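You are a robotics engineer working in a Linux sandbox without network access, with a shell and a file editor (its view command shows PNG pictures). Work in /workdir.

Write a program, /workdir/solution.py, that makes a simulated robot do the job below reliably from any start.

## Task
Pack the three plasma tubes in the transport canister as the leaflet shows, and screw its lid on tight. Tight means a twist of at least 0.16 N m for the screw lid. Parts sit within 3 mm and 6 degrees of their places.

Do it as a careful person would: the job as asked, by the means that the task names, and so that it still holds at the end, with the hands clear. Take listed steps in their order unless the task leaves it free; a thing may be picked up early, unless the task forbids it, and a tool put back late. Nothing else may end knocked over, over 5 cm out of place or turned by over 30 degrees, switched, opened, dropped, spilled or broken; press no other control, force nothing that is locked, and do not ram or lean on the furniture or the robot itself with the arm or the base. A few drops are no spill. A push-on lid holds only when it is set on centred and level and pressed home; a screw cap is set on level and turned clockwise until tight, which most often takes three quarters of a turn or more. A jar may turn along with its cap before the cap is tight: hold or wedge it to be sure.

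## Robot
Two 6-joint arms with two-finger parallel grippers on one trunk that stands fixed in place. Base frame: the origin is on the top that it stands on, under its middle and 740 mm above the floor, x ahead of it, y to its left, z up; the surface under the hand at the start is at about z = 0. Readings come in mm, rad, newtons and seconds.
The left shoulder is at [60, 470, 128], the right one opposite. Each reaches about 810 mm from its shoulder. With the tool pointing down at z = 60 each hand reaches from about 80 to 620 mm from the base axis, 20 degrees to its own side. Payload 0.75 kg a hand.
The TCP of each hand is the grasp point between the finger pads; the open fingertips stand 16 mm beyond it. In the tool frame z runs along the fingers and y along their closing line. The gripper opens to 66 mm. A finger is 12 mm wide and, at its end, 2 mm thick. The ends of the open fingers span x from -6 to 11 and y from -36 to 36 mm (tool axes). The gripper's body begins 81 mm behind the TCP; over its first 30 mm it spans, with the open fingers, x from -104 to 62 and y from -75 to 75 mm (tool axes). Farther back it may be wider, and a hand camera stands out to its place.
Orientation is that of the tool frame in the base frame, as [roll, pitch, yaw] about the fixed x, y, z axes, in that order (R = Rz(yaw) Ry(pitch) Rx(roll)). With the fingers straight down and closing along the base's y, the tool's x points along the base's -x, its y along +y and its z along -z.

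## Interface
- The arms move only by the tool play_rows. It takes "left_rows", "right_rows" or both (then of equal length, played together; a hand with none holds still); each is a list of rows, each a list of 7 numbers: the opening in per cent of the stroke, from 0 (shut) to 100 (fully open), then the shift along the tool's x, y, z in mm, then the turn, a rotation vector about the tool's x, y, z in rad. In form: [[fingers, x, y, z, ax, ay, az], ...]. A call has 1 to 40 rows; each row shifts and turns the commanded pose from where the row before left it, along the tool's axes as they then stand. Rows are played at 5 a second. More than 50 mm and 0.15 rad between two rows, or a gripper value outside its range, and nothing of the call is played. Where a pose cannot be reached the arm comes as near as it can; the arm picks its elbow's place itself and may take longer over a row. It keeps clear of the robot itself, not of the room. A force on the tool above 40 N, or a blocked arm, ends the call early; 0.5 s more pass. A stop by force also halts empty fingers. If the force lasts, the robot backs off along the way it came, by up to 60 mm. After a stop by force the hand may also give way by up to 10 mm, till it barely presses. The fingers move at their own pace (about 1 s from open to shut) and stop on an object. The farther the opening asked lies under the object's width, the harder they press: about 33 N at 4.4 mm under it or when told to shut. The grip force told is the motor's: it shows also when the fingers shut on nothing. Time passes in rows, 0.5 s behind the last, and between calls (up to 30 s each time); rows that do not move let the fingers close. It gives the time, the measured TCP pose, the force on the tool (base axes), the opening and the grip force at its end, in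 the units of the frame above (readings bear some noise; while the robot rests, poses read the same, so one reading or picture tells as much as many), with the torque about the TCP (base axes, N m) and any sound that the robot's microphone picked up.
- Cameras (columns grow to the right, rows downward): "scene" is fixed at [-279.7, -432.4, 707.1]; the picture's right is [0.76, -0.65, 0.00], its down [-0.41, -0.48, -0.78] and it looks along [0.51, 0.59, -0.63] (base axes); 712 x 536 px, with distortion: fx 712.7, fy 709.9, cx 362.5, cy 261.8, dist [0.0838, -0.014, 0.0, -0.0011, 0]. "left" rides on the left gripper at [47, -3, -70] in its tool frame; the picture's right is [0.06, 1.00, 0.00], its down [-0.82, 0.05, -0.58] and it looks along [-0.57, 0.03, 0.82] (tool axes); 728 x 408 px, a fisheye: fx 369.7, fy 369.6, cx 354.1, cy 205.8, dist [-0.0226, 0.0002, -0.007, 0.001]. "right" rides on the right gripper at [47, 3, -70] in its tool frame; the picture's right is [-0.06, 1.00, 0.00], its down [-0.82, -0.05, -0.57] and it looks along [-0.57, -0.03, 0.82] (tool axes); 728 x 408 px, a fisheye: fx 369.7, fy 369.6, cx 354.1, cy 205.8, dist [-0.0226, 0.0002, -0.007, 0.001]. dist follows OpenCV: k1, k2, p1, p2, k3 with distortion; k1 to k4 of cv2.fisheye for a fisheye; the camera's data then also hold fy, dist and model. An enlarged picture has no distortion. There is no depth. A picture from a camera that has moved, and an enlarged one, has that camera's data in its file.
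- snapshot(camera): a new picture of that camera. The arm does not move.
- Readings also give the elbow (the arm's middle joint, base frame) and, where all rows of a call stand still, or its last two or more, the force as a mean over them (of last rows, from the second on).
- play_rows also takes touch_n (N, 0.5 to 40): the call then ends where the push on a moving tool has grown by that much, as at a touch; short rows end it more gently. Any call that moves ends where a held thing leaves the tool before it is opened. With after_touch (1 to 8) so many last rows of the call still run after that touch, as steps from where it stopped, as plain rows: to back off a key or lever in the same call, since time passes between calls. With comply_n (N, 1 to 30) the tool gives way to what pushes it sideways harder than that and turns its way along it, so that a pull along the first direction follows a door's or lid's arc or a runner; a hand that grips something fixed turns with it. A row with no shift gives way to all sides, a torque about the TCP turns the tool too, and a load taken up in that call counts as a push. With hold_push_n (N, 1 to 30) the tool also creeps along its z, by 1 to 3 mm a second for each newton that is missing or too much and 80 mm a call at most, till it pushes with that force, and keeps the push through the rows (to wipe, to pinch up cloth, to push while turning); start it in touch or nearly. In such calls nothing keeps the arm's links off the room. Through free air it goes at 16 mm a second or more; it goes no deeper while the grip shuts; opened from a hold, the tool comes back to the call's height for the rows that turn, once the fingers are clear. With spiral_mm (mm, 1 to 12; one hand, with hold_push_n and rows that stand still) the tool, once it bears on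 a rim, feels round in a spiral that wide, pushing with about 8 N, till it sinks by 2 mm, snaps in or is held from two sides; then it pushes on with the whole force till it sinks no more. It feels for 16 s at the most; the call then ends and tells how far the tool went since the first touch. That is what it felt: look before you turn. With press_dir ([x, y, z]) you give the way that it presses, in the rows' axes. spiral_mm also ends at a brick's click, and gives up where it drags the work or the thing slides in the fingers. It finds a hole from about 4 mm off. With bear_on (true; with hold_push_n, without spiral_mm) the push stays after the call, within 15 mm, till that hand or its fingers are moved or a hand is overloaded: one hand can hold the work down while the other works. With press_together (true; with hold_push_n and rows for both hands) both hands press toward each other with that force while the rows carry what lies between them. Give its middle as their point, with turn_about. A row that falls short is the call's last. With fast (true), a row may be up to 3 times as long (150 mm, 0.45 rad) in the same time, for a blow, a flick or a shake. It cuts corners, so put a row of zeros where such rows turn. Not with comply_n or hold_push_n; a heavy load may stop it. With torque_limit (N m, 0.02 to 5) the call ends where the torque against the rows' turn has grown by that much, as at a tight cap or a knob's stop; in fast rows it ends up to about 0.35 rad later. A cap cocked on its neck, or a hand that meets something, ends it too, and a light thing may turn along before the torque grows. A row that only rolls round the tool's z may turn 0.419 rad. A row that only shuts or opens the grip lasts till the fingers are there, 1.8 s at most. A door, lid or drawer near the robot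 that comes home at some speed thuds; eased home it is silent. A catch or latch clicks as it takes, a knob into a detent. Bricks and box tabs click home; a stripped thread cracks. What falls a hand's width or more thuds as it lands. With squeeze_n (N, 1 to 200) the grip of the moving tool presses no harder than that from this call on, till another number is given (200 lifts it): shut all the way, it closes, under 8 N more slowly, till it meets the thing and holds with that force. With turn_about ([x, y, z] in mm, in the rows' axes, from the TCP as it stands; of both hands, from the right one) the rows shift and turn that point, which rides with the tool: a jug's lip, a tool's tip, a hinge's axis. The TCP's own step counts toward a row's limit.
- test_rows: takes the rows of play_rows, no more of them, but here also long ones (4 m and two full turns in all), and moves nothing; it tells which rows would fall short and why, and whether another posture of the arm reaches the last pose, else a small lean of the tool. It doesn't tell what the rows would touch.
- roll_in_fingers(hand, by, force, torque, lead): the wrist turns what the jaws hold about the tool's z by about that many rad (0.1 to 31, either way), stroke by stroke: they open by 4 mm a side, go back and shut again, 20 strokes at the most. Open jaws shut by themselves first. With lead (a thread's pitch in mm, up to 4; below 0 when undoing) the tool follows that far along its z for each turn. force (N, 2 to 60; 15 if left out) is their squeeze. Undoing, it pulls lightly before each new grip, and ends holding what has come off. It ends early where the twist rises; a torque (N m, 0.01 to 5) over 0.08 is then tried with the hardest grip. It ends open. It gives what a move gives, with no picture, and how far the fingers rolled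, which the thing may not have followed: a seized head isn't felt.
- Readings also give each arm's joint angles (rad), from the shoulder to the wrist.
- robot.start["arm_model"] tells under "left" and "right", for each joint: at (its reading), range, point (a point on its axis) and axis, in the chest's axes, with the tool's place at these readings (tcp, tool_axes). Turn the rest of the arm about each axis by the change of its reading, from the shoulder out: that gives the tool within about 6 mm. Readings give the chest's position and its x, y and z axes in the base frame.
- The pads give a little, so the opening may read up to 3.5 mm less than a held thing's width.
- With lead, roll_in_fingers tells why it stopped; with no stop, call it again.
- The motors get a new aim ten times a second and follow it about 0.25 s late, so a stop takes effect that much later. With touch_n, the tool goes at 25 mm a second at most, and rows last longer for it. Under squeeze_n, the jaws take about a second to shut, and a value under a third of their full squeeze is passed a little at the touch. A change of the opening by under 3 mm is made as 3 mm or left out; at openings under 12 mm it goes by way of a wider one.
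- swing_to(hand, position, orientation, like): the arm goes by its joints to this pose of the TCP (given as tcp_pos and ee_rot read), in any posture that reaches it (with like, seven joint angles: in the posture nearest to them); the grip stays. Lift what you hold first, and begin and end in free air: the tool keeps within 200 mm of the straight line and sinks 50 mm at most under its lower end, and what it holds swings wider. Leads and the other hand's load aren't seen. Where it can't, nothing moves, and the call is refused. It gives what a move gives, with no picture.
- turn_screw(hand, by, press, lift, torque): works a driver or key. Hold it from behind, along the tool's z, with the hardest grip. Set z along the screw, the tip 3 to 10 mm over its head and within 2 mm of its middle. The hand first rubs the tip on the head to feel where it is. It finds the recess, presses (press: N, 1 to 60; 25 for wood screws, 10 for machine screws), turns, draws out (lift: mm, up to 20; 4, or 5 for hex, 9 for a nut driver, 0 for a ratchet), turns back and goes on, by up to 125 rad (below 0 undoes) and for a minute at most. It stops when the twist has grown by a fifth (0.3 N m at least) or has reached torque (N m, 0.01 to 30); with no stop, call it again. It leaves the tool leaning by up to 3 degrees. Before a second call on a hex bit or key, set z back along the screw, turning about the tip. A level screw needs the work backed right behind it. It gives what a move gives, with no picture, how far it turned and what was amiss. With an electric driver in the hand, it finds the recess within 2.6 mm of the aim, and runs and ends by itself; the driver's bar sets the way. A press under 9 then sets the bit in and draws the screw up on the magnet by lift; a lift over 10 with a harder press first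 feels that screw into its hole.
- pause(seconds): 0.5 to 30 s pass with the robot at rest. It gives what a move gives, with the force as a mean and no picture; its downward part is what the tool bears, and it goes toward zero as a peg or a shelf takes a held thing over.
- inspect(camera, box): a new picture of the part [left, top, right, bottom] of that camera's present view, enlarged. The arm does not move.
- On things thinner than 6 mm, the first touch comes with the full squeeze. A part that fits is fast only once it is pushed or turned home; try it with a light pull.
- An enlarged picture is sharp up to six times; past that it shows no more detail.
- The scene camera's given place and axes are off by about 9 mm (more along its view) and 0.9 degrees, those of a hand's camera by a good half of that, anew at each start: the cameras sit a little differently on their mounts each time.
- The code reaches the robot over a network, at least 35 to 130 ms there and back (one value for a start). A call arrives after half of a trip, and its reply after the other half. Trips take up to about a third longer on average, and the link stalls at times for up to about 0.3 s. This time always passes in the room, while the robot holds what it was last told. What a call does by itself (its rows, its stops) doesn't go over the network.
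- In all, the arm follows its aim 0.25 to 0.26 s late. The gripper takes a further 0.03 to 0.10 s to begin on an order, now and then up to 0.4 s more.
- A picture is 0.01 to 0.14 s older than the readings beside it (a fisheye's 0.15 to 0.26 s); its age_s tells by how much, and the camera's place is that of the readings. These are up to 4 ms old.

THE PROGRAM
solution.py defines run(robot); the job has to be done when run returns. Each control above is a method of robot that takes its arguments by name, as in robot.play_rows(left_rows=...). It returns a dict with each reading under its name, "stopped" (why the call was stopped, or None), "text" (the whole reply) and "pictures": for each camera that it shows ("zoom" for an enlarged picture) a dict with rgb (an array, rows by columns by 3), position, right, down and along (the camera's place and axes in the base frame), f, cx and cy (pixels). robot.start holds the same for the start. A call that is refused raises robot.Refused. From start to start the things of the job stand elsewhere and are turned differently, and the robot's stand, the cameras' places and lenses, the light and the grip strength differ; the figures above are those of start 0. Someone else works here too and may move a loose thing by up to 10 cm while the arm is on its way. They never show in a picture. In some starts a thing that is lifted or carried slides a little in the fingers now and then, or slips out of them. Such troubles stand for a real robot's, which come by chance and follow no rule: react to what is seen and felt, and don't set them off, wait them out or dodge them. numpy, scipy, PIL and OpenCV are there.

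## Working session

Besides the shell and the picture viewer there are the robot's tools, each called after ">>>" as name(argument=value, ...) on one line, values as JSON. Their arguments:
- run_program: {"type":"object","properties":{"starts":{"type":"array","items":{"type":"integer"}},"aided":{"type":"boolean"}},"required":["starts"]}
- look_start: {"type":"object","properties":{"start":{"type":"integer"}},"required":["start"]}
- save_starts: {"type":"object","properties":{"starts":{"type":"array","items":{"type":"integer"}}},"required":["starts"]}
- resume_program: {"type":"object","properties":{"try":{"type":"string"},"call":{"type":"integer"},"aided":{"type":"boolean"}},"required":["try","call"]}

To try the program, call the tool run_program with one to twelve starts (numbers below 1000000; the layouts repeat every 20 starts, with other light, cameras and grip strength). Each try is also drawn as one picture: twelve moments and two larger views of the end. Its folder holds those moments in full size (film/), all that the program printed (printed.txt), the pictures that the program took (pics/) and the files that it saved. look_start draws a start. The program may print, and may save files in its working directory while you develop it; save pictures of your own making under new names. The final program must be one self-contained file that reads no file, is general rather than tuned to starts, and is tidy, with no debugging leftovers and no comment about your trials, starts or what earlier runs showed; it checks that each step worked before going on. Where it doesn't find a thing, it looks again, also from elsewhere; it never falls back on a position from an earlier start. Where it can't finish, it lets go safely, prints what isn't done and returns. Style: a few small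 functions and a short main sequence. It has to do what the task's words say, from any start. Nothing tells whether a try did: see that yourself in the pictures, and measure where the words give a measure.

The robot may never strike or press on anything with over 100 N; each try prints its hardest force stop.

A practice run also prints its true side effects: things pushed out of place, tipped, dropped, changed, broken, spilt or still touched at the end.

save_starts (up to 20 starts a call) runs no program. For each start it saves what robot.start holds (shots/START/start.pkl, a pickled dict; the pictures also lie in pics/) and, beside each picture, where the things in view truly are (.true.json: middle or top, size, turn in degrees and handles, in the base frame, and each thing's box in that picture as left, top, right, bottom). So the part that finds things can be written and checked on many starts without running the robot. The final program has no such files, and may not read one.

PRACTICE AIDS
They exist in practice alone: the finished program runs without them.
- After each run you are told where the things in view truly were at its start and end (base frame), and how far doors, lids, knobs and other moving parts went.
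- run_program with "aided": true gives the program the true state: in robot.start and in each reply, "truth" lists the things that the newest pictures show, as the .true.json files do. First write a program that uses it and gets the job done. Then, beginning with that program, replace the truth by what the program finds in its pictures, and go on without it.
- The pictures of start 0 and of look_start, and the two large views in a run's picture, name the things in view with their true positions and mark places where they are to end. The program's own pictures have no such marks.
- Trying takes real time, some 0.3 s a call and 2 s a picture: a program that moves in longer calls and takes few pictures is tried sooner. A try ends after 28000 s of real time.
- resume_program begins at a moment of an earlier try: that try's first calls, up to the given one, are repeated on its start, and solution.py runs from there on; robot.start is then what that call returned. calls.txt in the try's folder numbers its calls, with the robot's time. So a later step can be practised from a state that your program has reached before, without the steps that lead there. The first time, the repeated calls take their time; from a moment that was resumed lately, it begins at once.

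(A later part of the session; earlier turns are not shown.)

```bash
cd /workdir; cat dev/p8_pack.py; cat dev/main.py
```

```text
# ---------------------------------------------------------------- packing

HOMES = {PAD.name: PAD_HOME, FOAM.name: FOAM_HOME, TUBE.name: TUBE_HOME}
LOWEST_TIPS = {PAD.name: 64, FOAM.name: 68, TUBE.name: 103}      # clear of the rim and of the other tubes
TIGHT = 0.36                               # N m: well over the 0.16 asked, as the wrist's friction blurs the reading
WOUND_BACK = 2.6                           # the wrist's roll at the start of a stroke on the lid


def foam_stance(lean=18, shift=-4.5):
    """The foam, leaning by so many degrees on one edge of its foot and shifted toward that edge."""
    edge = pose([FOAM.radius, 0, -FOAM.half])
    return shifted(edge, shift * X) @ pose(axes=turn(lean * DEG * Y)) @ inv(edge)


def inside(bench, thing, height):
    """The point at a height over the canister's foot, on the line along which a thing goes in."""
    point = bench.canister.place + (height - CANISTER.half) * Z
    if thing in bench.tubes:
        point += apply(bench.holes, HOLES[bench.filled() - (thing in bench.packed)]) * [1, 1, 0]
    return point


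def entry_height(bench, thing):
    return FOAM_HOME + FOAM.half if thing in bench.tubes else 2 * CANISTER.half


def carry_height(bench):
    """The height of a load's foot at which it clears what stands in the canister, even if it slides a little."""
    return TUBE_HOME + TUBE.half + 28 if bench.filled() else SAFE_HEIGHT


def ways_in(bench, thing, arm, held):
    """The options for bringing a thing in: the poses to look at the canister from, and at the entry."""
    part, entry, options = thing.part, inside(bench, thing, entry_height(bench, thing)), []
    for yaw in [arm.heading(entry) + WOUND_BACK] if thing is bench.lid else YAWS:
        upright = pose(entry + part.half * Z, turn(Z * yaw))
        frames = [upright @ inv(held)] + [upright @ foam_stance() @ inv(held)] * (part is FOAM)
        for side in 1, -1:
            beside = pose(entry, frames[0][:3, :3]) @ pose(Y * side * max(3.8 * part.radius, 60))
            rise = carry_height(bench) - part.foot(beside @ held)
            options.append([beside @ pose(Z * rise / beside[2, 2]), *frames])
    return options


def see_holes(bench, arm):
    """Find how the foam in the canister is turned, and see that the tubes packed so far are still in it."""
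    view = bench.look(arm, inside(bench, bench.foam, 85), 45, bench.canister)
    foam = spun(view, shifted(bench.holes, inside(bench, bench.foam, FOAM_HOME)), bench.filled())
    if any(purple_caps(view, foam)[:bench.filled()] < 0.3):
        raise Failed("a packed tube is not seen in the canister")
    model = partial(packed_edges, filled=bench.filled())
    guesses = [best_shift(view, model, foam @ spin(a * DEG), grid(1.5, 0.75), 0.8) for a in range(-30, 31, 2)]
    found = fit(view, model, likeliest(guesses, 1)[0], 1.5, 1, 5).pose
    bench.holes = spin(np.arctan2(found[1, 0], found[0, 0]))


def bring_over(bench, arm):
    """Bring the load to just over its entry, by what the camera sees of it and of the canister.

    Gives the tool's pose as a function of the height of the load's foot.
    """
    thing, held, holes = arm.load, arm.held, bench.holes
    options = ways_in(bench, thing, arm, held)
    frames = bench.go_best(arm, options, arm.gap, f"bring the {thing.part.name} in", bench.canister)
    if not check_load(arm) or angle(held[:3, 2], arm.held[:3, 2]) > 12 * DEG:
        raise Failed(f"the {thing.part.name} is not where it was in the fingers")
    bench.track(arm, bench.canister)
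    if bench.foam in bench.packed:
        see_holes(bench, arm)
    if thing in bench.tubes and angle(holes[:3, 0], bench.holes[:3, 0]) > 15 * DEG:
        raise Failed("the foam insert has turned")

    def at(foot, stance=foam_stance() if thing is bench.foam else pose()):
        upright = pose(inside(bench, thing, foot + thing.part.half), (frames[1] @ held)[:3, :3])
        return upright @ stance @ inv(arm.held)
    arm.move(at(carry_height(bench)))
    arm.move(at(entry_height(bench, thing) + 14))
    arm.settle(at(entry_height(bench, thing) + 4))
    return at


def lower(arm, goal):
    """Lower the load; if it catches on the way, lift it again."""
    start = arm.pose()
    if not arm.descend(goal):
        arm.move(shifted(start, 10 * Z), 8, free=False)
        raise Failed(f"the {arm.load.part.name} caught on the way in")


def insert(bench, arm):
    """Put the load in as deep as the fingers can go, and let it slide the rest of the way."""
    thing, at = arm.load, bring_over(bench, arm)
    if thing is bench.foam:                # it fits closely: dip one edge in, then stand it up against the wall
        dipped = entry_height(bench, thing) - 6.5
        lower(arm, at(dipped))
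        for stance in foam_stance(13, 1), foam_stance(0, 4):
            at = partial(at, stance=stance)
            arm.move(at(dipped), 1.5, free=False)
    tips = apply(at(0), hand_points(arm.gap))[:, 2].min() - inside(bench, thing, 0)[2]
    lower(arm, at(max(LOWEST_TIPS[thing.part.name] - tips, HOMES[thing.part.name] - thing.part.half)))
    let_go(arm, thing.part, arm.held)


def pad_excess(bench, arm):
    """How far over its place the pad's yellow ends on the canister's far wall; None if there is none."""
    view = bench.look(arm, bench.canister.place, 55, bench.canister)
    away = np.arctan2(*(bench.canister.place - view.eye)[1::-1]) + np.linspace(-0.5, 0.5, 9)
    heights = np.arange(10, 80.0)
    wall = np.array([inside(bench, bench.pad, height) + 23 * around(away) for height in heights])
    yellow = np.median(np.fmax(view.tint_at(wall, YELLOW), 0), 1)
    fall = yellow[:-6] - yellow[6:]
    return heights[np.argmax(fall)] + 3 - PAD_HOME - PAD.half if fall.max() > 0.11 else None


def top_excess(bench, arm, thing):
    """How far over its place the foam or the last tube stands; None if it is not there."""
    view, part = bench.look(arm, inside(bench, thing, 90), 50, bench.canister), thing.part
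    home, yaws = inside(bench, thing, HOMES[part.name]), np.arange(0, 120 if part is FOAM else 1, 12) * DEG

    def top(eye):
        model = part.edges(eye)
        return only(model, model.points[:, 2] > 22)
    for heights, shift, tilt in ([-1, 1], 1.5, 1), (range(6, 45, 6), 4, 8):
        fits = [fit(view, top, shifted(spin(yaw), home + up * Z), shift, tilt) for up in heights for yaw in yaws]
        found = max(fits, key=lambda found: found.share)
        off = apply(found.pose, part.half * Z) - home - part.half * Z
        if found.share > 0.7 and norm(off[:2]) < 10:       # not the tube beside it
            return off @ view.axes[:, 1] / view.axes[2, 1]
    return None


def excess(bench, thing):
    """Look into the canister, again from elsewhere if need be: how far over its place does a thing stand?"""
    try:
        bench.find([bench.canister])
    except Missing:
        return None                        # the thing may lie on the canister and hide it
    place = inside(bench, thing, 45 if thing is bench.pad else 75)
    pitches = (0.1,) if thing is bench.pad else (-0.45, -0.3)
    for turns, arm in itertools.product([(0, -0.3, 0.3, -0.9, 0.9), (-0.6, 0.6, -1.3, 1.3)], bench.arms(thing.side)):
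        facing = np.arctan2(*(bench.canister.place - place)[1::-1]) if thing in bench.tubes else arm.heading(place)
        options = [[viewpoint(place, facing + yaw, pitch)] for yaw in turns for pitch in pitches]
        plan = bench.choose(arm, options, STROKE)
        if plan.cost < np.inf:
            bench.go(arm, plan.frames[0], plan.bend)
            arm.open()
            bench.track(arm, bench.canister)
            high = pad_excess(bench, arm) if thing is bench.pad else top_excess(bench, arm, thing)
            if thing is bench.foam:
                see_holes(bench, arm)
            if high is not None:
                return high
    return None


def push_home(bench, thing, high):
    """Push a thing that stands too high down with the shut fingers, gently and while it gives way."""
    arm = bench.arms(thing.side)[0]
    top = inside(bench, thing, HOMES[thing.part.name] + thing.part.half + high + TIP)
    frames = [pose(top, downward(yaw)) @ pose(-PAD_X * X) for yaw in YAWS]
    arm.grip(5)
    bench.go_best(arm, [[shifted(frame, 22 * Z), frame] for frame in frames], 0, "push", bench.canister)
    start = arm.pose()
    arm.descend(shifted(start, -(high + 22) * Z))
    arm.move(start, free=False)


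def pack(bench, thing):
    """Put a thing in the canister, and see that it sits in its place."""
    if thing not in bench.packed:
        try:
            insert(bench, fetch(bench, thing))
        except Missing as problem:
            if bench.holder(thing) or thing.pose is not None:
                raise
            print(f"{problem}; looking in the canister")
        bench.packed.append(thing)
    high = excess(bench, thing)
    if high is None or high > (22 if thing is bench.foam else 40):
        bench.packed.remove(thing)
        raise Failed(f"the {thing.part.name} is not in the canister")
    if high > 3 and thing is not bench.pad:     # the foam will push the pad down
        push_home(bench, thing, high)
        raise Failed(f"the {thing.part.name} stood {high:.0f} mm too high")


# ---------------------------------------------------------------- the lid

def stroke(bench, arm, held, middle, sweep):
    """Turn the lid clockwise while pressing it down, and let go of it."""
    axes = realigned(arm.pose() @ held, pose())[:3, :3]
    try:
        arm.press([pose(middle - THREAD * a * Z, turn(-Z * a) @ axes) @ inv(held)
                   for a in np.linspace(0, sweep, int(sweep / 0.12))], 12)
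    finally:
        bench.lid.note(arm.pose() @ held)
        arm.relax()
        let_go(arm, LID, held)


def set_lid_on(bench):
    """Set the lid on the canister, and start it on its thread."""
    lid = bench.lid
    bench.find([lid])
    if lid.lie is LID_ON_CANISTER:
        return screw_on(bench, 5.4)
    arm = fetch(bench, lid)
    if not arm.descend(bring_over(bench, arm)(LID_SET_ON - LID.half - 1)):
        check_load(arm)                    # it has slid down in the fingers, or the turn will centre it
    lid.lie = LID_ON_CANISTER
    stroke(bench, arm, arm.held, inside(bench, lid, LID_SET_ON), 5.4)


def screw_on(bench, sweep):
    """Take a new grip on the lid with the wrist wound back, and turn it further."""
    lid, held = bench.lid, holding(LID)
    lid.lies, bench.canister.pose = (LID_ON_CANISTER,), None     # from now on the lid stands for both
    bench.find([lid])
    for arm in bench.arms(1):
        frames = approach(LID, lid.pose @ spin(arm.heading(lid.place) + min(WOUND_BACK, sweep / 2)), held)
        plan = bench.choose(arm, [frames[:3]], STROKE, lid)
        if plan.cost < np.inf:
            grasp(bench, arm, lid, held, plan)
            return stroke(bench, arm, held, lid.place, sweep)
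    raise Failed("no hand gets at the lid on the canister")


def side_hold(lid, yaw):
    """The poses for holding the canister from the side, under the lid's rim: to look from, start from and grip in."""
    axes = downward(yaw, -57 * DEG)
    grip = pose(lid.place + (18 - LID_HOME) * Z, axes) @ pose([-PAD_X, 0, -10])
    return [shifted(grip @ pose(-55 * Z), 30 * Z), grip @ pose(-40 * Z), grip]


def plan_tightening(bench, held):
    """The best way for one hand to hold the canister while the other twists the lid from above."""
    lid, ways = bench.lid, []
    for holder, twister in bench.arms(1), bench.arms(-1):
        for slant in np.linspace(-0.9, 0.9, 13):
            yaw = holder.heading(lid.place) + slant
            hold = bench.choose(holder, [side_hold(lid, yaw)], STROKE, lid)
            frames = approach(LID, lid.pose @ spin(yaw - np.pi), held)[:3]
            twist = bench.choose(twister, [frames + [shifted(frames[0], 90 * around(yaw))]], STROKE, lid)
            ways.append((hold.cost + twist.cost + 2 * abs(slant), holder, hold, twister, twist, yaw))
    cost, *way = min(ways, key=lambda way: way[0])
    if cost == np.inf:
        raise Failed("there is no room to hold the canister")
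    return way


def twist_tight(arm):
    """Turn the gripped lid in short strokes till the wrist's torque shows that it is tight; gives that torque."""
    steps = arm.aim[5] + arm.side * np.linspace(-0.125, 0.125, 13)
    arm.open()
    arm.roll_to(steps[0] - 0.05 * arm.side)
    arm.roll_to(steps[0])
    idle, peaks = arm.torque, []
    while len(peaks) < 60:
        arm.grip(LID.squeeze)
        peaks.append(0)
        for joint in steps[1:]:
            arm.roll_to(joint)
            peaks[-1] = max(peaks[-1], arm.torque - idle)
            if peaks[-1] > TIGHT:
                break
        arm.roll_to(arm.q[5])
        arm.open()
        if peaks[-1] > TIGHT or sum(peak > 0.7 * TIGHT for peak in peaks) > 3:     # or the fingers slip
            return peaks[-1]
        arm.roll_to(steps[0])
    raise Failed("the lid does not get tight")


def tighten(bench):
    """Hold the canister with one hand and twist the lid tight with the other."""
    lid, held = bench.lid, holding(LID._replace(depth=14))
    bring_in_reach(bench, lid, LID_HOME - LID.half, leeway=10)
    holder, hold, twister, twist, yaw = plan_tightening(bench, held)
    aside = twist.frames[-1]
    holder.open()
    twister.open()
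    bench.go(holder, hold.frames[0], hold.bend)
    bench.track(holder, lid)
    _, start, grip = side_hold(lid, yaw)
    holder.settle(start)
    try:
        holder.move(grip, 8, free=False)
        holder.grip(LID.squeeze)
        if holder.gap < 1.7 * CANISTER.radius:
            raise Failed("the fingers missed the canister")
        holder.press([holder.pose()], 3)
        bench.travel(twister, aside, twist.bend)
        try:
            twister.move(twist.frames[0])
            close_on(bench, twister, lid, held, twist)
            print(f"The lid has taken a twist of {twist_tight(twister):.2f} N m.")
        finally:
            let_go(twister, LID, held)
            twister.move(aside)
            bench.park(twister)
    finally:
        holder.relax()
        holder.open()
        holder.move(start, 12, free=False)
        holder.move(hold.frames[0])


def check_lid(bench):
    """See that the lid sits level and all the way down."""
    lid, arm = bench.lid, bench.right
    bench.find([lid])
    options = [[viewpoint(lid.place, arm.heading(lid.place) + yaw, -0.4)] for yaw in np.arange(-1, 1.1, 0.5)]
    bench.go_best(arm, options, STROKE, "look at the lid")
    seen = bench.track(arm, lid)
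    if seen[2, 3] > LID_HOME + 4 or angle(seen[:3, 2], Z) > 5 * DEG:
        raise Failed("the lid is not screwed down level")


def clear_hands(bench):
    """Put down whatever is still held, and take both hands away."""
    for arm in bench.arms(-1):
        if arm.load:
            put_down(bench, arm, spare_place(bench, arm.load, arm.side))
        bench.park(arm)
        arm.open()


# ---------------------------------------------------------------- the job

def run(robot):
    bench = Bench(robot)
    steps = [("find the parts", survey),
             ("put the pad in", pack, bench.pad),
             ("put the foam insert in", pack, bench.foam),
             *((f"put tube {number} in", pack, tube) for number, tube in enumerate(bench.tubes, 1)),
             ("set the lid on", set_lid_on),
             ("screw the lid further", screw_on, 5.4),
             ("screw the lid down", screw_on, 1.8),
             ("tighten the lid", tighten),
             ("check the lid", check_lid)]
    try:
        while steps:
            _, step, *arguments = steps[0]
            retry(step, bench, *arguments)
            steps.pop(0)
        print("The canister is packed and its lid is tight.")
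    except Failed as problem:
        print(f"Stopped: {problem}. Not done: " + "; ".join(step[0] for step in steps) + ".")
    try:
        retry(clear_hands, bench)
    except Failed as problem:
        print(f"The hands are not clear: {problem}.")
```

```bash
cd /workdir; cat dev/p7_handle.py
```

```text
# ---------------------------------------------------------------- getting ready

def retry(step, bench, *arguments, times=10):
    """Do a step; where it fails, say so and do it again from the state it left, in another way if there is one."""
    bench.shunned = []
    for _ in range(times - 1):
        try:
            return step(bench, *arguments)
        except Failed as problem:
            print(f"{problem}; trying again")
            bench.shunned.append(bench.visited)
    return step(bench, *arguments)


def find_mount(bench, arm, vantages):
    x, y, yaw, pitch = next(vantages)
    bench.travel(arm, pose([x, -y * arm.side, 250], downward(yaw * arm.side, pitch)))
    arm.find_mount()


def calibrate(bench, arm):
    """Look at the canister from several sides and make the arm's model agree with that."""
    canister, sightings = bench.canister, []
    canister.pose = None
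    bench.find([canister], [arm], reach=56)
    for yaw, pitch in (0, -0.3), (-0.9, -0.3), (-1.5, 0), (0.9, -0.3), (0, -0.6), (0.5, 0), (-0.5, -0.55):
        frame = viewpoint(canister.place + 10 * Z, arm.heading(canister.place) + arm.side * yaw, pitch, 140)
        if bench.rate(arm, [frame], 1, STROKE, None) < np.inf:
            bench.go(arm, frame)
            sightings.append((arm.q.copy(), inv(arm.pose()) @ bench.track(arm, canister, 16 if sightings else 36)))
            canister.pose, twist = arm.calibrate(sightings)
    if len(sightings) < 3:
        raise Failed(f"the {arm.name} hand gets too few views of the canister")
    arm.mount, arm.calibrated = twist @ arm.mount, True
    return canister.place


def agree(bench, arms, places):
    """Correct the first joints, so that both arms see the canister in the same place."""
    if norm(places[0] - places[1]) < 30:
        bench.canister.note(pose(np.mean(places, 0)))
        for arm, place in zip(arms, places):
            arm.offsets[0] += arm.side * (arm.heading(bench.canister.place) - arm.heading(place))


def find_leaflet(bench, arm):
    """Note where the leaflet stands, so that the hands can keep clear of it."""
    for y, yaw in (120, 0.2), (40, 0), (200, 0.2), (120, 0.5), (200, -0.2):
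        bench.go(arm, pose([150, -y * arm.side, 290], downward(yaw * arm.side, -0.35)))
        found = find_sheet(arm.look(np.array([330, 0, 20]), 400))
        if found.share > 0.85 and found.visible > 0.35:
            bench.leaflet = shifted(spin(np.arctan2(found.pose[1, 0], found.pose[0, 0])), found.pose[:3, 3] * [1, 1, 0])
            return


def survey_side(bench, arm):
    """Find the leaflet, and the parts, the rack and the boards on an arm's side."""
    find_leaflet(bench, arm)
    with suppress(Missing):                # the other arm may yet see them
        bench.find([thing for thing in bench.things if thing.side == arm.side], [arm])
    view = bench.overview(arm, VANTAGES[0])
    bench.hide_known(view)
    bench.covered |= boards(view) & (TABLE[..., 1] * arm.side < 40)
    bench.rack = [post(tube.place * [1, 1, 0], tube.place * [1, 1, 0] + 38 * Z, 25)
                  for tube in bench.tubes if tube.pose is not None and tube.part is RACKED_TUBE]


def survey(bench):
    """Calibrate both arms and find the things. The arm nearer to the canister brings it into the other's reach."""
    canister = bench.canister
    for arm in bench.left, bench.right:
        retry(find_mount, bench, arm, iter(VANTAGES), times=len(VANTAGES))
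    bench.find([canister], bench.arms(1), reach=56)
    near, far = bench.arms(-canister.place[1])
    calibrate(bench, near)
    survey_side(bench, near)
    retry(bring_in_reach, bench, canister)
    agree(bench, [near, far], [canister.place, calibrate(bench, far)])
    survey_side(bench, far)
    bench.find(bench.things)


# ---------------------------------------------------------------- picking up and putting down

PITCHES = (0, 15, -15, 30, -30, 45, -45, 60, -60), (120, -120, 135, -135, 150, -150), (90, -90)      # best first


def standoff(part, held):
    """The shift back along the fingers that brings their tips clear of a part."""
    return pose(-Z * (TIP + 8 - part.hull(held)[:, 2].min()))


def approach(part, frame, held):
    """The poses for gripping a part: to look from, to start from, to grip in and to lift to."""
    grip = frame @ inv(held)
    start = grip @ standoff(part, held)
    return [start @ pose([12, 0, -25]), start, grip, shifted(grip, 60 * Z)]


def grasp(bench, arm, thing, held, plan):
    arm.open(thing.part.opening)
    bench.go(arm, plan.frames[0], plan.bend)
    close_on(bench, arm, thing, held, plan)


def close_on(bench, arm, thing, held, plan):
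    """Look at a thing once more, and shut the fingers on it."""
    part, before = thing.part, thing.pose
    bench.track(arm, thing)
    if angle(before[:3, 2], thing.pose[:3, 2]) > 12 * DEG or norm(before[:3, 3] - thing.place) > 15:
        raise Failed(f"the {part.name} lies differently")
    _, start, grip, _ = approach(part, realigned(plan.frames[2] @ held, thing.pose), held)
    arm.settle(start)
    arm.move(grip, 8, free=False)
    arm.grip(part.squeeze)
    if not 1.2 * part.radius < arm.gap < 2 * part.radius + 4:
        let_go(arm, part, held)
        raise Failed(f"the fingers missed the {part.name}")


def let_go(arm, part, held):
    """Open the fingers and draw them back. If the canister's mouth keeps them from opening, lift them out first."""
    arm.open(part.opening)
    for _ in range(4):
        if arm.gap < min(part.opening, 2 * CANISTER.radius) - 3:
            arm.open(arm.gap - 4)
            arm.move(shifted(arm.pose(), 3 * Z), free=False)
            arm.open(part.opening)
    arm.move(arm.pose() @ standoff(part, held) @ pose(-5 * Z), 12, free=False)


def pry(arm):
    """Rock the lid just above its board, in case it sticks on the board's ring."""
    foot = arm.load_pose() @ pose(-LID.half * Z)
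    hand = inv(foot) @ arm.pose()
    for tilt in (0, 0), (13, 0), (-13, 0), (0, 13), (0, -13), (0, 0):
        arm.move(shifted(nudged(foot, np.r_[0, 0, 0, tilt, 0]) @ hand, 8 * Z), free=False)


def take(bench, arm, thing, held, plan):
    """Grip a thing and lift it a little."""
    grasp(bench, arm, thing, held, plan)
    frame, thing.pose = thing.pose, None
    arm.load, arm.held, arm.attempts = thing, held, 0
    if thing.part is LID and 5 < LID.foot(frame) < 25 and frame[2, 2] > 0.95:
        pry(arm)
    if thing.part is RACKED_TUBE:
        thing.lie = FALLEN_TUBE
        arm.move(arm.pose() @ pose(-20 * Z), 6, free=False)
    arm.move(shifted(arm.pose(), 18 * Z), 8, free=False)


def check_load(arm):
    """See how the load sits in the fingers."""
    part = arm.load.part
    view = arm.look(arm.load_pose()[:3, 3], part.size + 14)
    found = find_in_fingers(view, part, arm.pose(), arm.held, arm.gap)
    if found.share > 0.6:
        arm.held = realigned(arm.held, inv(arm.pose()) @ found.pose)
    return found.share > 0.6


def ways_to_stand(part, place, arm, held):
    """The options for putting a load on the table: upright if it can be, else on its side."""
    held = flipped(held) if part in REVERSIBLE and held[2, 2] > 0 else held
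    tilt = 0 if held[2, 2] < (-0.9 if part is TUBE else -0.3) else np.pi / 2 * np.sign(held[0, 2])
    frames = [pose(place, turn(Z * yaw) @ turn(-Y * tilt)) for yaw in YAWS]
    if tilt and part is TUBE:              # it is easiest to take when it lies across, with its cap outward
        frames = [frame for frame in frames if frame[:3, 2] @ around(arm.heading(place) - arm.side * np.pi / 2) > 0.9]
    frames = [shifted(frame, -part.foot(frame) * Z) @ inv(held) for frame in frames]
    return [[shifted(frame, 30 * Z), frame, frame @ standoff(part, held)] for frame in frames]


def stand(arm, level=0.0):
    """Lower the load till its foot is on the table, or at that level, and let go of it."""
    thing = arm.load
    check_load(arm)
    arm.descend(shifted(arm.pose(), (level - thing.part.foot(arm.load_pose())) * Z))
    arm.relax()
    thing.note(arm.load_pose())
    let_go(arm, thing.part, arm.held)


def put_down(bench, arm, place):
    thing = arm.load
    options = ways_to_stand(thing.part, place, arm, arm.held)
    bench.go_best(arm, options, thing.part.opening, f"put the {thing.part.name} down")
    stand(arm)


def plan_grasp(bench, arms, thing, pitches, next_options):
    """The arm, hold and plan for the best grasp after which one of next_options(arm, held) is possible."""
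    best = None, None, Plan(np.inf, None, 1)
    for arm in arms:
        for pitch in pitches:
            held = holding(thing.part, pitch * DEG)
            options = [approach(thing.part, thing.pose @ spin(yaw), held) for yaw in YAWS]
            plan = bench.choose(arm, options, thing.part.opening, thing)
            if plan.cost < best[2].cost:
                cost = plan.cost + bench.choose(arm, next_options(arm, held), thing.part.opening, thing).cost
                best = min(best, (arm, held, plan._replace(cost=cost + abs(pitch) / 40)), key=lambda way: way[2].cost)
        if best[0]:
            break
    return best


def spare_place(bench, thing, side):
    """A free place in front of the arm on that side, where it has room to turn a thing over."""
    out = norm((TABLE - shoulder(side))[..., :2], axis=-1)
    allowed = (out > 230) & (out < 420) & (TABLE[..., 0] > 100) & (TABLE[..., 0] < 300)
    return bench.free_place(thing, np.array([230, -300 * side, 0]), allowed)


def turn_up(bench, thing):
    """Pick a thing up and set it down again, nearer to upright. If it lies by the leaflet, a finger may brush that."""
    places = {arm: spare_place(bench, thing, arm.side) for arm in bench.arms(1)}
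    for berth, pitches in itertools.product((BERTH, 0, -8), PITCHES):
        bench.berth = berth
        arm, held, plan = plan_grasp(bench, bench.arms(-thing.place[1]), thing, pitches,
                                     lambda arm, held: ways_to_stand(thing.part, places[arm], arm, held))
        bench.berth = BERTH
        if arm:
            take(bench, arm, thing, held, plan)
            return put_down(bench, arm, places[arm])
    if not thing.lie.perched and norm(thing.place - bench.canister.place) < 120:
        move_canister(bench, bench.canister)
    raise Failed(f"no hand gets at the {thing.part.name}")


def move_canister(bench, thing, level=0.0):
    """Move the canister to a free place where both hands can work over it.

    The thing to grip is the canister itself or its screwed-on lid, whose foot belongs at that level.
    """
    part, held = thing.part, holding(thing.part)
    goal = pose(bench.free_place(thing, thing.place, in_reach(TABLE, 12)) + (level + part.half) * Z)
    options = [approach(part, thing.pose @ spin(yaw), held) + [goal @ spin(yaw) @ inv(held)] for yaw in YAWS]
    plans = [(bench.choose(arm, options, STROKE, thing), arm) for arm in bench.free_arms(1)]
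    plan, arm = min(plans, key=lambda pair: pair[0].cost)
    if plan.cost < np.inf:
        take(bench, arm, thing, held, plan)
        arm.move(shifted(plan.frames[-1], 18 * Z), 10)
        stand(arm, level)


def bring_in_reach(bench, thing, level=0.0, leeway=0.0):
    """Find the canister, or the lid on it, and move it if one hand could not work over it."""
    if bench.holder(thing):
        stand(bench.holder(thing), level)
    bench.find([thing])
    if not in_reach(thing.place, -leeway):
        move_canister(bench, thing, level)


def fetch(bench, thing):
    """Get a thing into a hand so that it can go into or onto the canister; gives the arm."""
    for _ in range(4):
        bench.find([thing])
        arm = bench.holder(thing)
        if arm or not thing.lie.perched:
            bring_in_reach(bench, bench.canister)
        elif bench.canister.pose is None:
            bench.canister.note(pose(thing.place * [1, 1, 0] + CANISTER.half * Z))
        if arm:
            arm.attempts += 1
            options = ways_in(bench, thing, arm, arm.held)
            if arm.attempts < 4 and bench.choose(arm, options, arm.gap, bench.canister).cost < np.inf:
                return arm
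            put_down(bench, arm, spare_place(bench, thing, arm.side))
        pitches = (45, 60) if thing.part is TUBE else (0,)
        arm, held, plan = plan_grasp(bench, bench.arms(-thing.place[1]), thing, pitches,
                                     partial(ways_in, bench, thing))
        if arm:
            take(bench, arm, thing, held, plan)
            return arm
        turn_up(bench, thing)
    raise Failed(f"the {thing.part.name} does not stay upright")
```

```bash
cd /workdir; cat dev/p6_bench.py
```

```text
# ---------------------------------------------------------------- the bench: what lies where, and room to move

Solid = namedtuple("Solid", "pose radius half")
Plan = namedtuple("Plan", "cost frames bend")
YAWS = np.arange(24) * np.pi / 12
SAFE_HEIGHT = 118.0                        # over everything on the table but the lid on the canister
BOARD_HEIGHT = 14.0
BERTH = 10.0                               # the room left round the leaflet
FENCE = pose(360 * X)                      # the hands do not reach past this till the leaflet has been seen
VANTAGES = [(80, 230, 0, -0.2), (110, 90, 0, -0.1), (190, 300, np.pi / 2, -0.3), (200, 150, 0, 0.15)]
REACH = 525.0                              # from a shoulder, for a tool that points down over the canister


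def post(low, high, radius):
    low, high = np.array(low, float), np.array(high, float)
    return Solid(pose((low + high) / 2, turn_onto(Z, high - low)), radius, norm(high - low) / 2)


STAND = [post([0, 0, 0], [0, 0, 80], 46), post([-15, 0, 80], [-130, 0, 440], 32)]
STAND += [post([60, y, 0], [60, y, top], radius) for y in (470, -470) for radius, top in ((105, 22), (66, 175))]


def gap_to(solid, points):
    local = apply(inv(solid.pose), points)
    return np.maximum(norm(local[..., :2], axis=-1) - solid.radius, np.abs(local[..., 2]) - solid.half)


def corners(solid):
    return apply(solid.pose, surface([(solid.radius, z) for z in np.linspace(-solid.half, solid.half, 9)], 24))


def gap_to_robot(points):
    """How far points are from the room that the arms leave round their feet and the stand."""
    feet = [norm(points - [60, y, 30], axis=1).min() - 120 for y in (470, -470)]
    return min(*feet, *(gap_to(solid, points).min() - 10 for solid in STAND[:2]))


def in_reach(places, margin=0.0):
    """Whether both hands can work over the canister at these places, clear of the stand and the leaflet."""
    far = np.max([norm((places - shoulder(side))[..., :2], axis=-1) for side in (1, -1)], 0)
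    return (far < REACH - margin) & (places[..., 0] > 100 + margin) & (places[..., 0] < 220 - margin)


class Thing:
    """A part of the job: the ways in which it may lie about, and its pose while that is known."""

    def __init__(self, side, *lies):
        self.side, self.lies, self.lie, self.pose = side, lies, lies[0], None

    @property
    def part(self):
        return self.lie.part

    @property
    def place(self):
        if self.pose is None:
            raise Missing(f"the place of the {self.part.name} is not known")
        return self.pose[:3, 3]

    def note(self, frame):
        """Note a pose that was seen. What can only stand upright is taken to do so; a fallen tube lies on the table."""
        patch = self.part.patch * Z
        frame = flipped(frame) if self.part in REVERSIBLE and frame[2, 2] < -0.3 else frame
        self.pose = pose(apply(frame, patch) - patch) if len(self.lie.axes) == 1 else frame
        if self.lie is FALLEN_TUBE:
            self.pose = shifted(frame, max(TUBE.radius - apply(frame, patch)[2], 0) * Z)


class Bench:
    """The arms and the things on the table."""

    def __init__(self, robot):
        self.left, self.right = Arm(robot, "left"), Arm(robot, "right")
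        self.canister, self.lid = Thing(1, LOOSE_CANISTER), Thing(1, LOOSE_LID, LID_ON_CANISTER, LID_ON_TUBES)
        self.pad, self.foam = Thing(-1, LOOSE_PAD, PAD_ON_RIM), Thing(-1, LOOSE_FOAM, FOAM_ON_RIM)
        self.tubes = [Thing(-1, STANDING_TUBE, FALLEN_TUBE, TUBE_ON_FOAM) for _ in range(3)]
        self.things = [self.canister, *self.tubes, self.pad, self.foam, self.lid]
        self.rack, self.covered = [], np.zeros(TABLE.shape[:2], bool)
        self.leaflet, self.berth = FENCE, BERTH
        self.packed, self.holes = [], pose()
        self.visited, self.shunned = pose(), []    # the last pose gone to, and those after which a step failed

    def arms(self, side):
        """Both arms, the one on that side first."""
        return [self.left, self.right][::-1 if side > 0 else 1]

    def free_arms(self, side):
        return [arm for arm in self.arms(side) if arm.calibrated and not arm.load]

    def holder(self, thing):
        """The arm that holds a thing, if one does."""
        return next((arm for arm in self.arms(1) if arm.load is thing), None)

    def filled(self):
        """How many of the foam's holes hold a tube."""
        return sum(tube in self.packed for tube in self.tubes)

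    def contents(self, canister):
        """What stands out of the canister when it has that pose."""
        if self.foam not in self.packed or canister is None:
            return []
        rim = canister[:3, 3] + CANISTER.half * Z
        return [post(rim, rim + 8 * Z, 22.5)] + [post(rim, rim + 39 * Z, 20)] * (self.filled() > 0)

    def solids(self, but=None, rack=True):
        """What is in the way, apart from a thing that is being dealt with."""
        things = [Solid(thing.pose, thing.part.radius, thing.part.half) for thing in self.things
                  if thing.pose is not None and thing is not but]
        return things + self.contents(self.canister.pose) * (but is not self.canister) + self.rack * rack + STAND

    # ---- room

    def floor(self, points):
        """The height of the table or a board under points."""
        i, j = np.moveaxis(np.clip((points - TABLE[0, 0])[..., :2] / 2, 0, np.array(TABLE.shape[:2]) - 1), -1, 0)
        return BOARD_HEIGHT * self.covered[i.astype(int), j.astype(int)]

    def gap_to_leaflet(self, points):
        """How far each point is from the wedge that the leaflet and its prop fill, with a margin."""
        x, y, z = np.moveaxis(apply(inv(self.leaflet), points), -1, 0)
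        depth, half_width, height = SHEET[2]
        before = (depth * z - height * x) / np.hypot(depth, height)
        return np.max([before, np.abs(y) - half_width, z - height], 0) - self.berth

    def rate(self, arm, frames, bend, opening, but):
        """The cost of working in these poses: it grows near joint limits, other things and earlier failures."""
        joints = np.array([arm.joints(frame, bend) for frame in frames])
        ease = min(map(slack, joints))
        if ease < 0 or np.abs(joints - joints[0]).max() > 1.5:
            return np.inf
        points = np.vstack([apply(frame, hand_points(opening)) for frame in frames])
        room = min((gap_to(solid, points).min() for solid in self.solids(but)
                    if gap_to(solid, frames[0][:3, 3]) < 220), default=np.inf)
        leaflet = self.gap_to_leaflet(points).min()
        room = min(room, gap_to_robot(points), leaflet)
        if min(room, points[:, 2].min()) < -1:
            return np.inf
        return (4 * np.exp(-room / 5) + min(np.exp(-(points[:, 2] - self.floor(points)).min() / 3), 4)
                + np.exp(-leaflet / 20) + np.exp(-ease / 0.15)
                + 0.1 * np.abs(joints[0] - arm.q)[3:].sum() + (bend < 0)
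                + sum(np.exp(-norm((frames[0] - old) * [1, 1, 1, 0.015]) / 0.6) for old in self.shunned))

    def choose(self, arm, options, opening, but=None):
        """The cheapest of some options, each a list of poses that belong together."""
        return min((Plan(self.rate(arm, frames, bend, opening, but), frames, bend)
                    for frames in options for bend in (1, -1)), key=lambda plan: plan.cost)

    def free_place(self, thing, near, allowed):
        """The nearest of the allowed places where a thing can stand on the bare table."""
        room = 2 * np.minimum(cv2.distanceTransform((~self.covered).astype(np.uint8), cv2.DIST_L2, 5), 100)
        for gap in [gap_to(solid, TABLE + 20 * Z) for solid in self.solids(thing)] + [self.gap_to_leaflet(TABLE)]:
            room = np.minimum(room, gap - 25)
        cost = norm((TABLE - near)[..., :2], axis=-1) + 10 * np.maximum(thing.part.size + 4 - room, 0)
        return TABLE[allowed][np.argmin(cost[allowed])]

    # ---- travelling

    def travel(self, arm, goal, bend=1):
        """Go to a pose by a way on which the hand and its load pass over everything and round the stand."""
        points = np.vstack([hand_points(arm.gap)[::3]] + ([arm.load.part.hull(arm.held)] if arm.load else []))
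        safe = max([SAFE_HEIGHT] + [solid.pose[2, 3] + solid.half + 10 for solid in self.solids()[:-len(STAND)]])
        routes = []
        for height, detour in itertools.product(range(130, 330, 10), (0, 0.15, 0.3)):
            ends = [shifted(frame, Z * max(height - frame[2, 3], 0)) for frame in (arm.pose(), goal)]
            first, last = arm.joints(ends[0]), arm.joints(ends[1], bend)
            path = np.linspace(first, last, 20) - detour * np.eye(6)[0]
            swept = np.vstack([apply(arm.pose(q), points) for q in path])
            room = min(swept[:, 2].min() - safe, self.gap_to_leaflet(swept).min() - 10, gap_to_robot(swept) - 5)
            stations = [path[0], path[-1], last] if detour else [last]
            routes.append((min(room, 0) - height / 50 - 10 * detour, ends[0], stations))
        _, above, stations = max(routes, key=lambda route: route[0])
        if norm(above - arm.pose()) > 1:
            arm.move(above)
        for joints in stations:
            arm.sweep(joints)
        if norm((goal - arm.pose())[:3, 3]) > 5:
            arm.move(goal)

    def park(self, arm):
        goal = pose([190, -380 * arm.side, 240], downward(0))
        if norm(goal - arm.pose()) > 30:
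            self.travel(arm, goal)

    def go(self, arm, goal, bend=1):
        """Travel, with the other arm out of the way."""
        self.visited = goal
        self.park(self.arms(-arm.side)[0])
        self.travel(arm, goal, bend)

    def go_best(self, arm, options, opening, purpose, but=None):
        """Go to the first pose of the best option, and give all its poses."""
        plan = self.choose(arm, options, opening, but)
        if plan.cost == np.inf:
            raise Failed(f"the {arm.name} hand has no room to {purpose}")
        self.go(arm, plan.frames[0], plan.bend)
        return plan.frames

    # ---- looking

    def look(self, arm, centre, radius, but=None):
        """A view of a ball, without what the load and nearer things hide of it."""
        view = arm.look(centre, radius)
        for solid in self.solids(but):
            if norm((solid.pose[:3, 3] - view.eye)[:2]) < norm((centre - view.eye)[:2]) and gap_to(solid, centre) > 15:
                view.hide(corners(solid))
        if arm.load:
            view.hide(arm.load.part.hull(arm.load_pose()))
        return view

    def locate(self, arm, view, thing, part, guess, reach):
        """Fit a thing's edges within reach of a guess, but for those that its contents hide."""
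        fits, hidden = [], view.hidden
        axes = [Z] if arm.calibrated else [Z] + leaning(6, 6)      # an arm that is not calibrated sees things askew
        for height, axis in itertools.product(range(-12, 13, 4), axes):
            view.hidden = hidden.copy()
            start, _ = best_shift(view, part.edges, guess @ pose(axes=turn_onto(Z, axis)), grid(reach, 1.5, (height,)))
            for solid in self.contents(start) if thing is self.canister else []:
                view.hide(corners(solid))
            fits.append(refine(view, part, start))
        found = max(fits, key=lambda found: found.share - abs((found.pose - guess)[2, 3]) / 200)
        return right_way_up(view, part, found)

    def track(self, arm, thing, reach=20):
        """Look at a thing that is about where it was, and note its pose. Fails if it is not there."""
        view = self.look(arm, thing.place, thing.part.size + reach, thing)
        found = self.locate(arm, view, thing, thing.part, thing.pose, reach)
        if found.share < 0.6 or found.visible < 0.35:
            thing.pose = None
            raise Failed(f"the {thing.part.name} is not where it was")
        thing.note(found.pose)
        return found.pose

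    def examine(self, arm, thing, lie, spot, yaws, reach=24):
        """Take a closer look at a spot, and note the thing's pose if it lies there."""
        options = [[viewpoint(spot, yaw, pitch)] for yaw in yaws for pitch in (0, -0.3)]
        plan = self.choose(arm, options, STROKE)
        if plan.cost < np.inf:
            self.go(arm, plan.frames[0], plan.bend)
            view = self.look(arm, spot, lie.part.size + reach, thing)
            found = self.locate(arm, view, thing, lie.part, scan(view, lie, spot, reach), 12)
            patch = apply(found.pose, lie.part.patch * Z)
            alone = lie.perched or all(gap_to(solid, patch) > 0 for solid in self.solids(rack=False))
            if alone and found.share > 0.75 and found.visible > 0.45 and abs(patch[2] - lie.height) < 0.7 * reach:
                thing.lie = lie
                thing.note(found.pose)

    def overview(self, arm, vantage):
        x, y, yaw, pitch = vantage
        self.go(arm, pose([x, -y * arm.side, 250], downward(yaw * arm.side, pitch)))
        arm.open()
        return arm.look(np.array([150, -0.8 * y * arm.side, 0]), 330)

    def hide_known(self, view):
        for solid in self.solids(rack=False):
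            view.hide(corners(solid), 2)

    def likely_spots(self, view, lie):
        if lie.perched and self.canister.pose is not None:
            return [self.canister.place * [1, 1, 0] + lie.height * Z]
        self.hide_known(view)
        return [spot for spot in spots(view, lie) if self.gap_to_leaflet(spot) > 0]

    def look_round(self, arm, number, things, reach):
        """Look from a vantage point, and examine the spots at which the things seem to lie."""
        view = self.overview(arm, VANTAGES[number])
        yaws = arm.side * (-0.6, 0.6, -1.8, 1.8)[number] + np.array([-0.6, 0, 0.6])
        for thing, lie in [(thing, lie) for thing in things for lie in thing.lies]:
            for spot in self.likely_spots(view, lie)[:2 + number] if thing.pose is None else []:
                if thing.pose is None:
                    self.examine(arm, thing, lie, spot, arm.heading(spot) + yaws, reach)

    def find(self, things, arms=None, reach=24):
        """Search the table with an empty hand, from one vantage point after the other."""
        def missing():
            return [thing for thing in things if thing.pose is None and not self.holder(thing)]
        for number, arm in itertools.product(range(len(VANTAGES)), arms or self.free_arms(things[0].side)):
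            if missing():
                self.look_round(arm, number, missing(), reach)
        if missing():
            raise Missing("not found: " + ", ".join(thing.part.name for thing in missing()))


def viewpoint(place, yaw, pitch, height=150):
    """A pose of the tool from which its camera sees a place well."""
    axes = downward(yaw, pitch)
    start = place + 30 * axes[:, 0]
    return pose(start + axes[:, 2] * (max(height, place[2] + 75) - start[2]) / axes[2, 2], axes)
```

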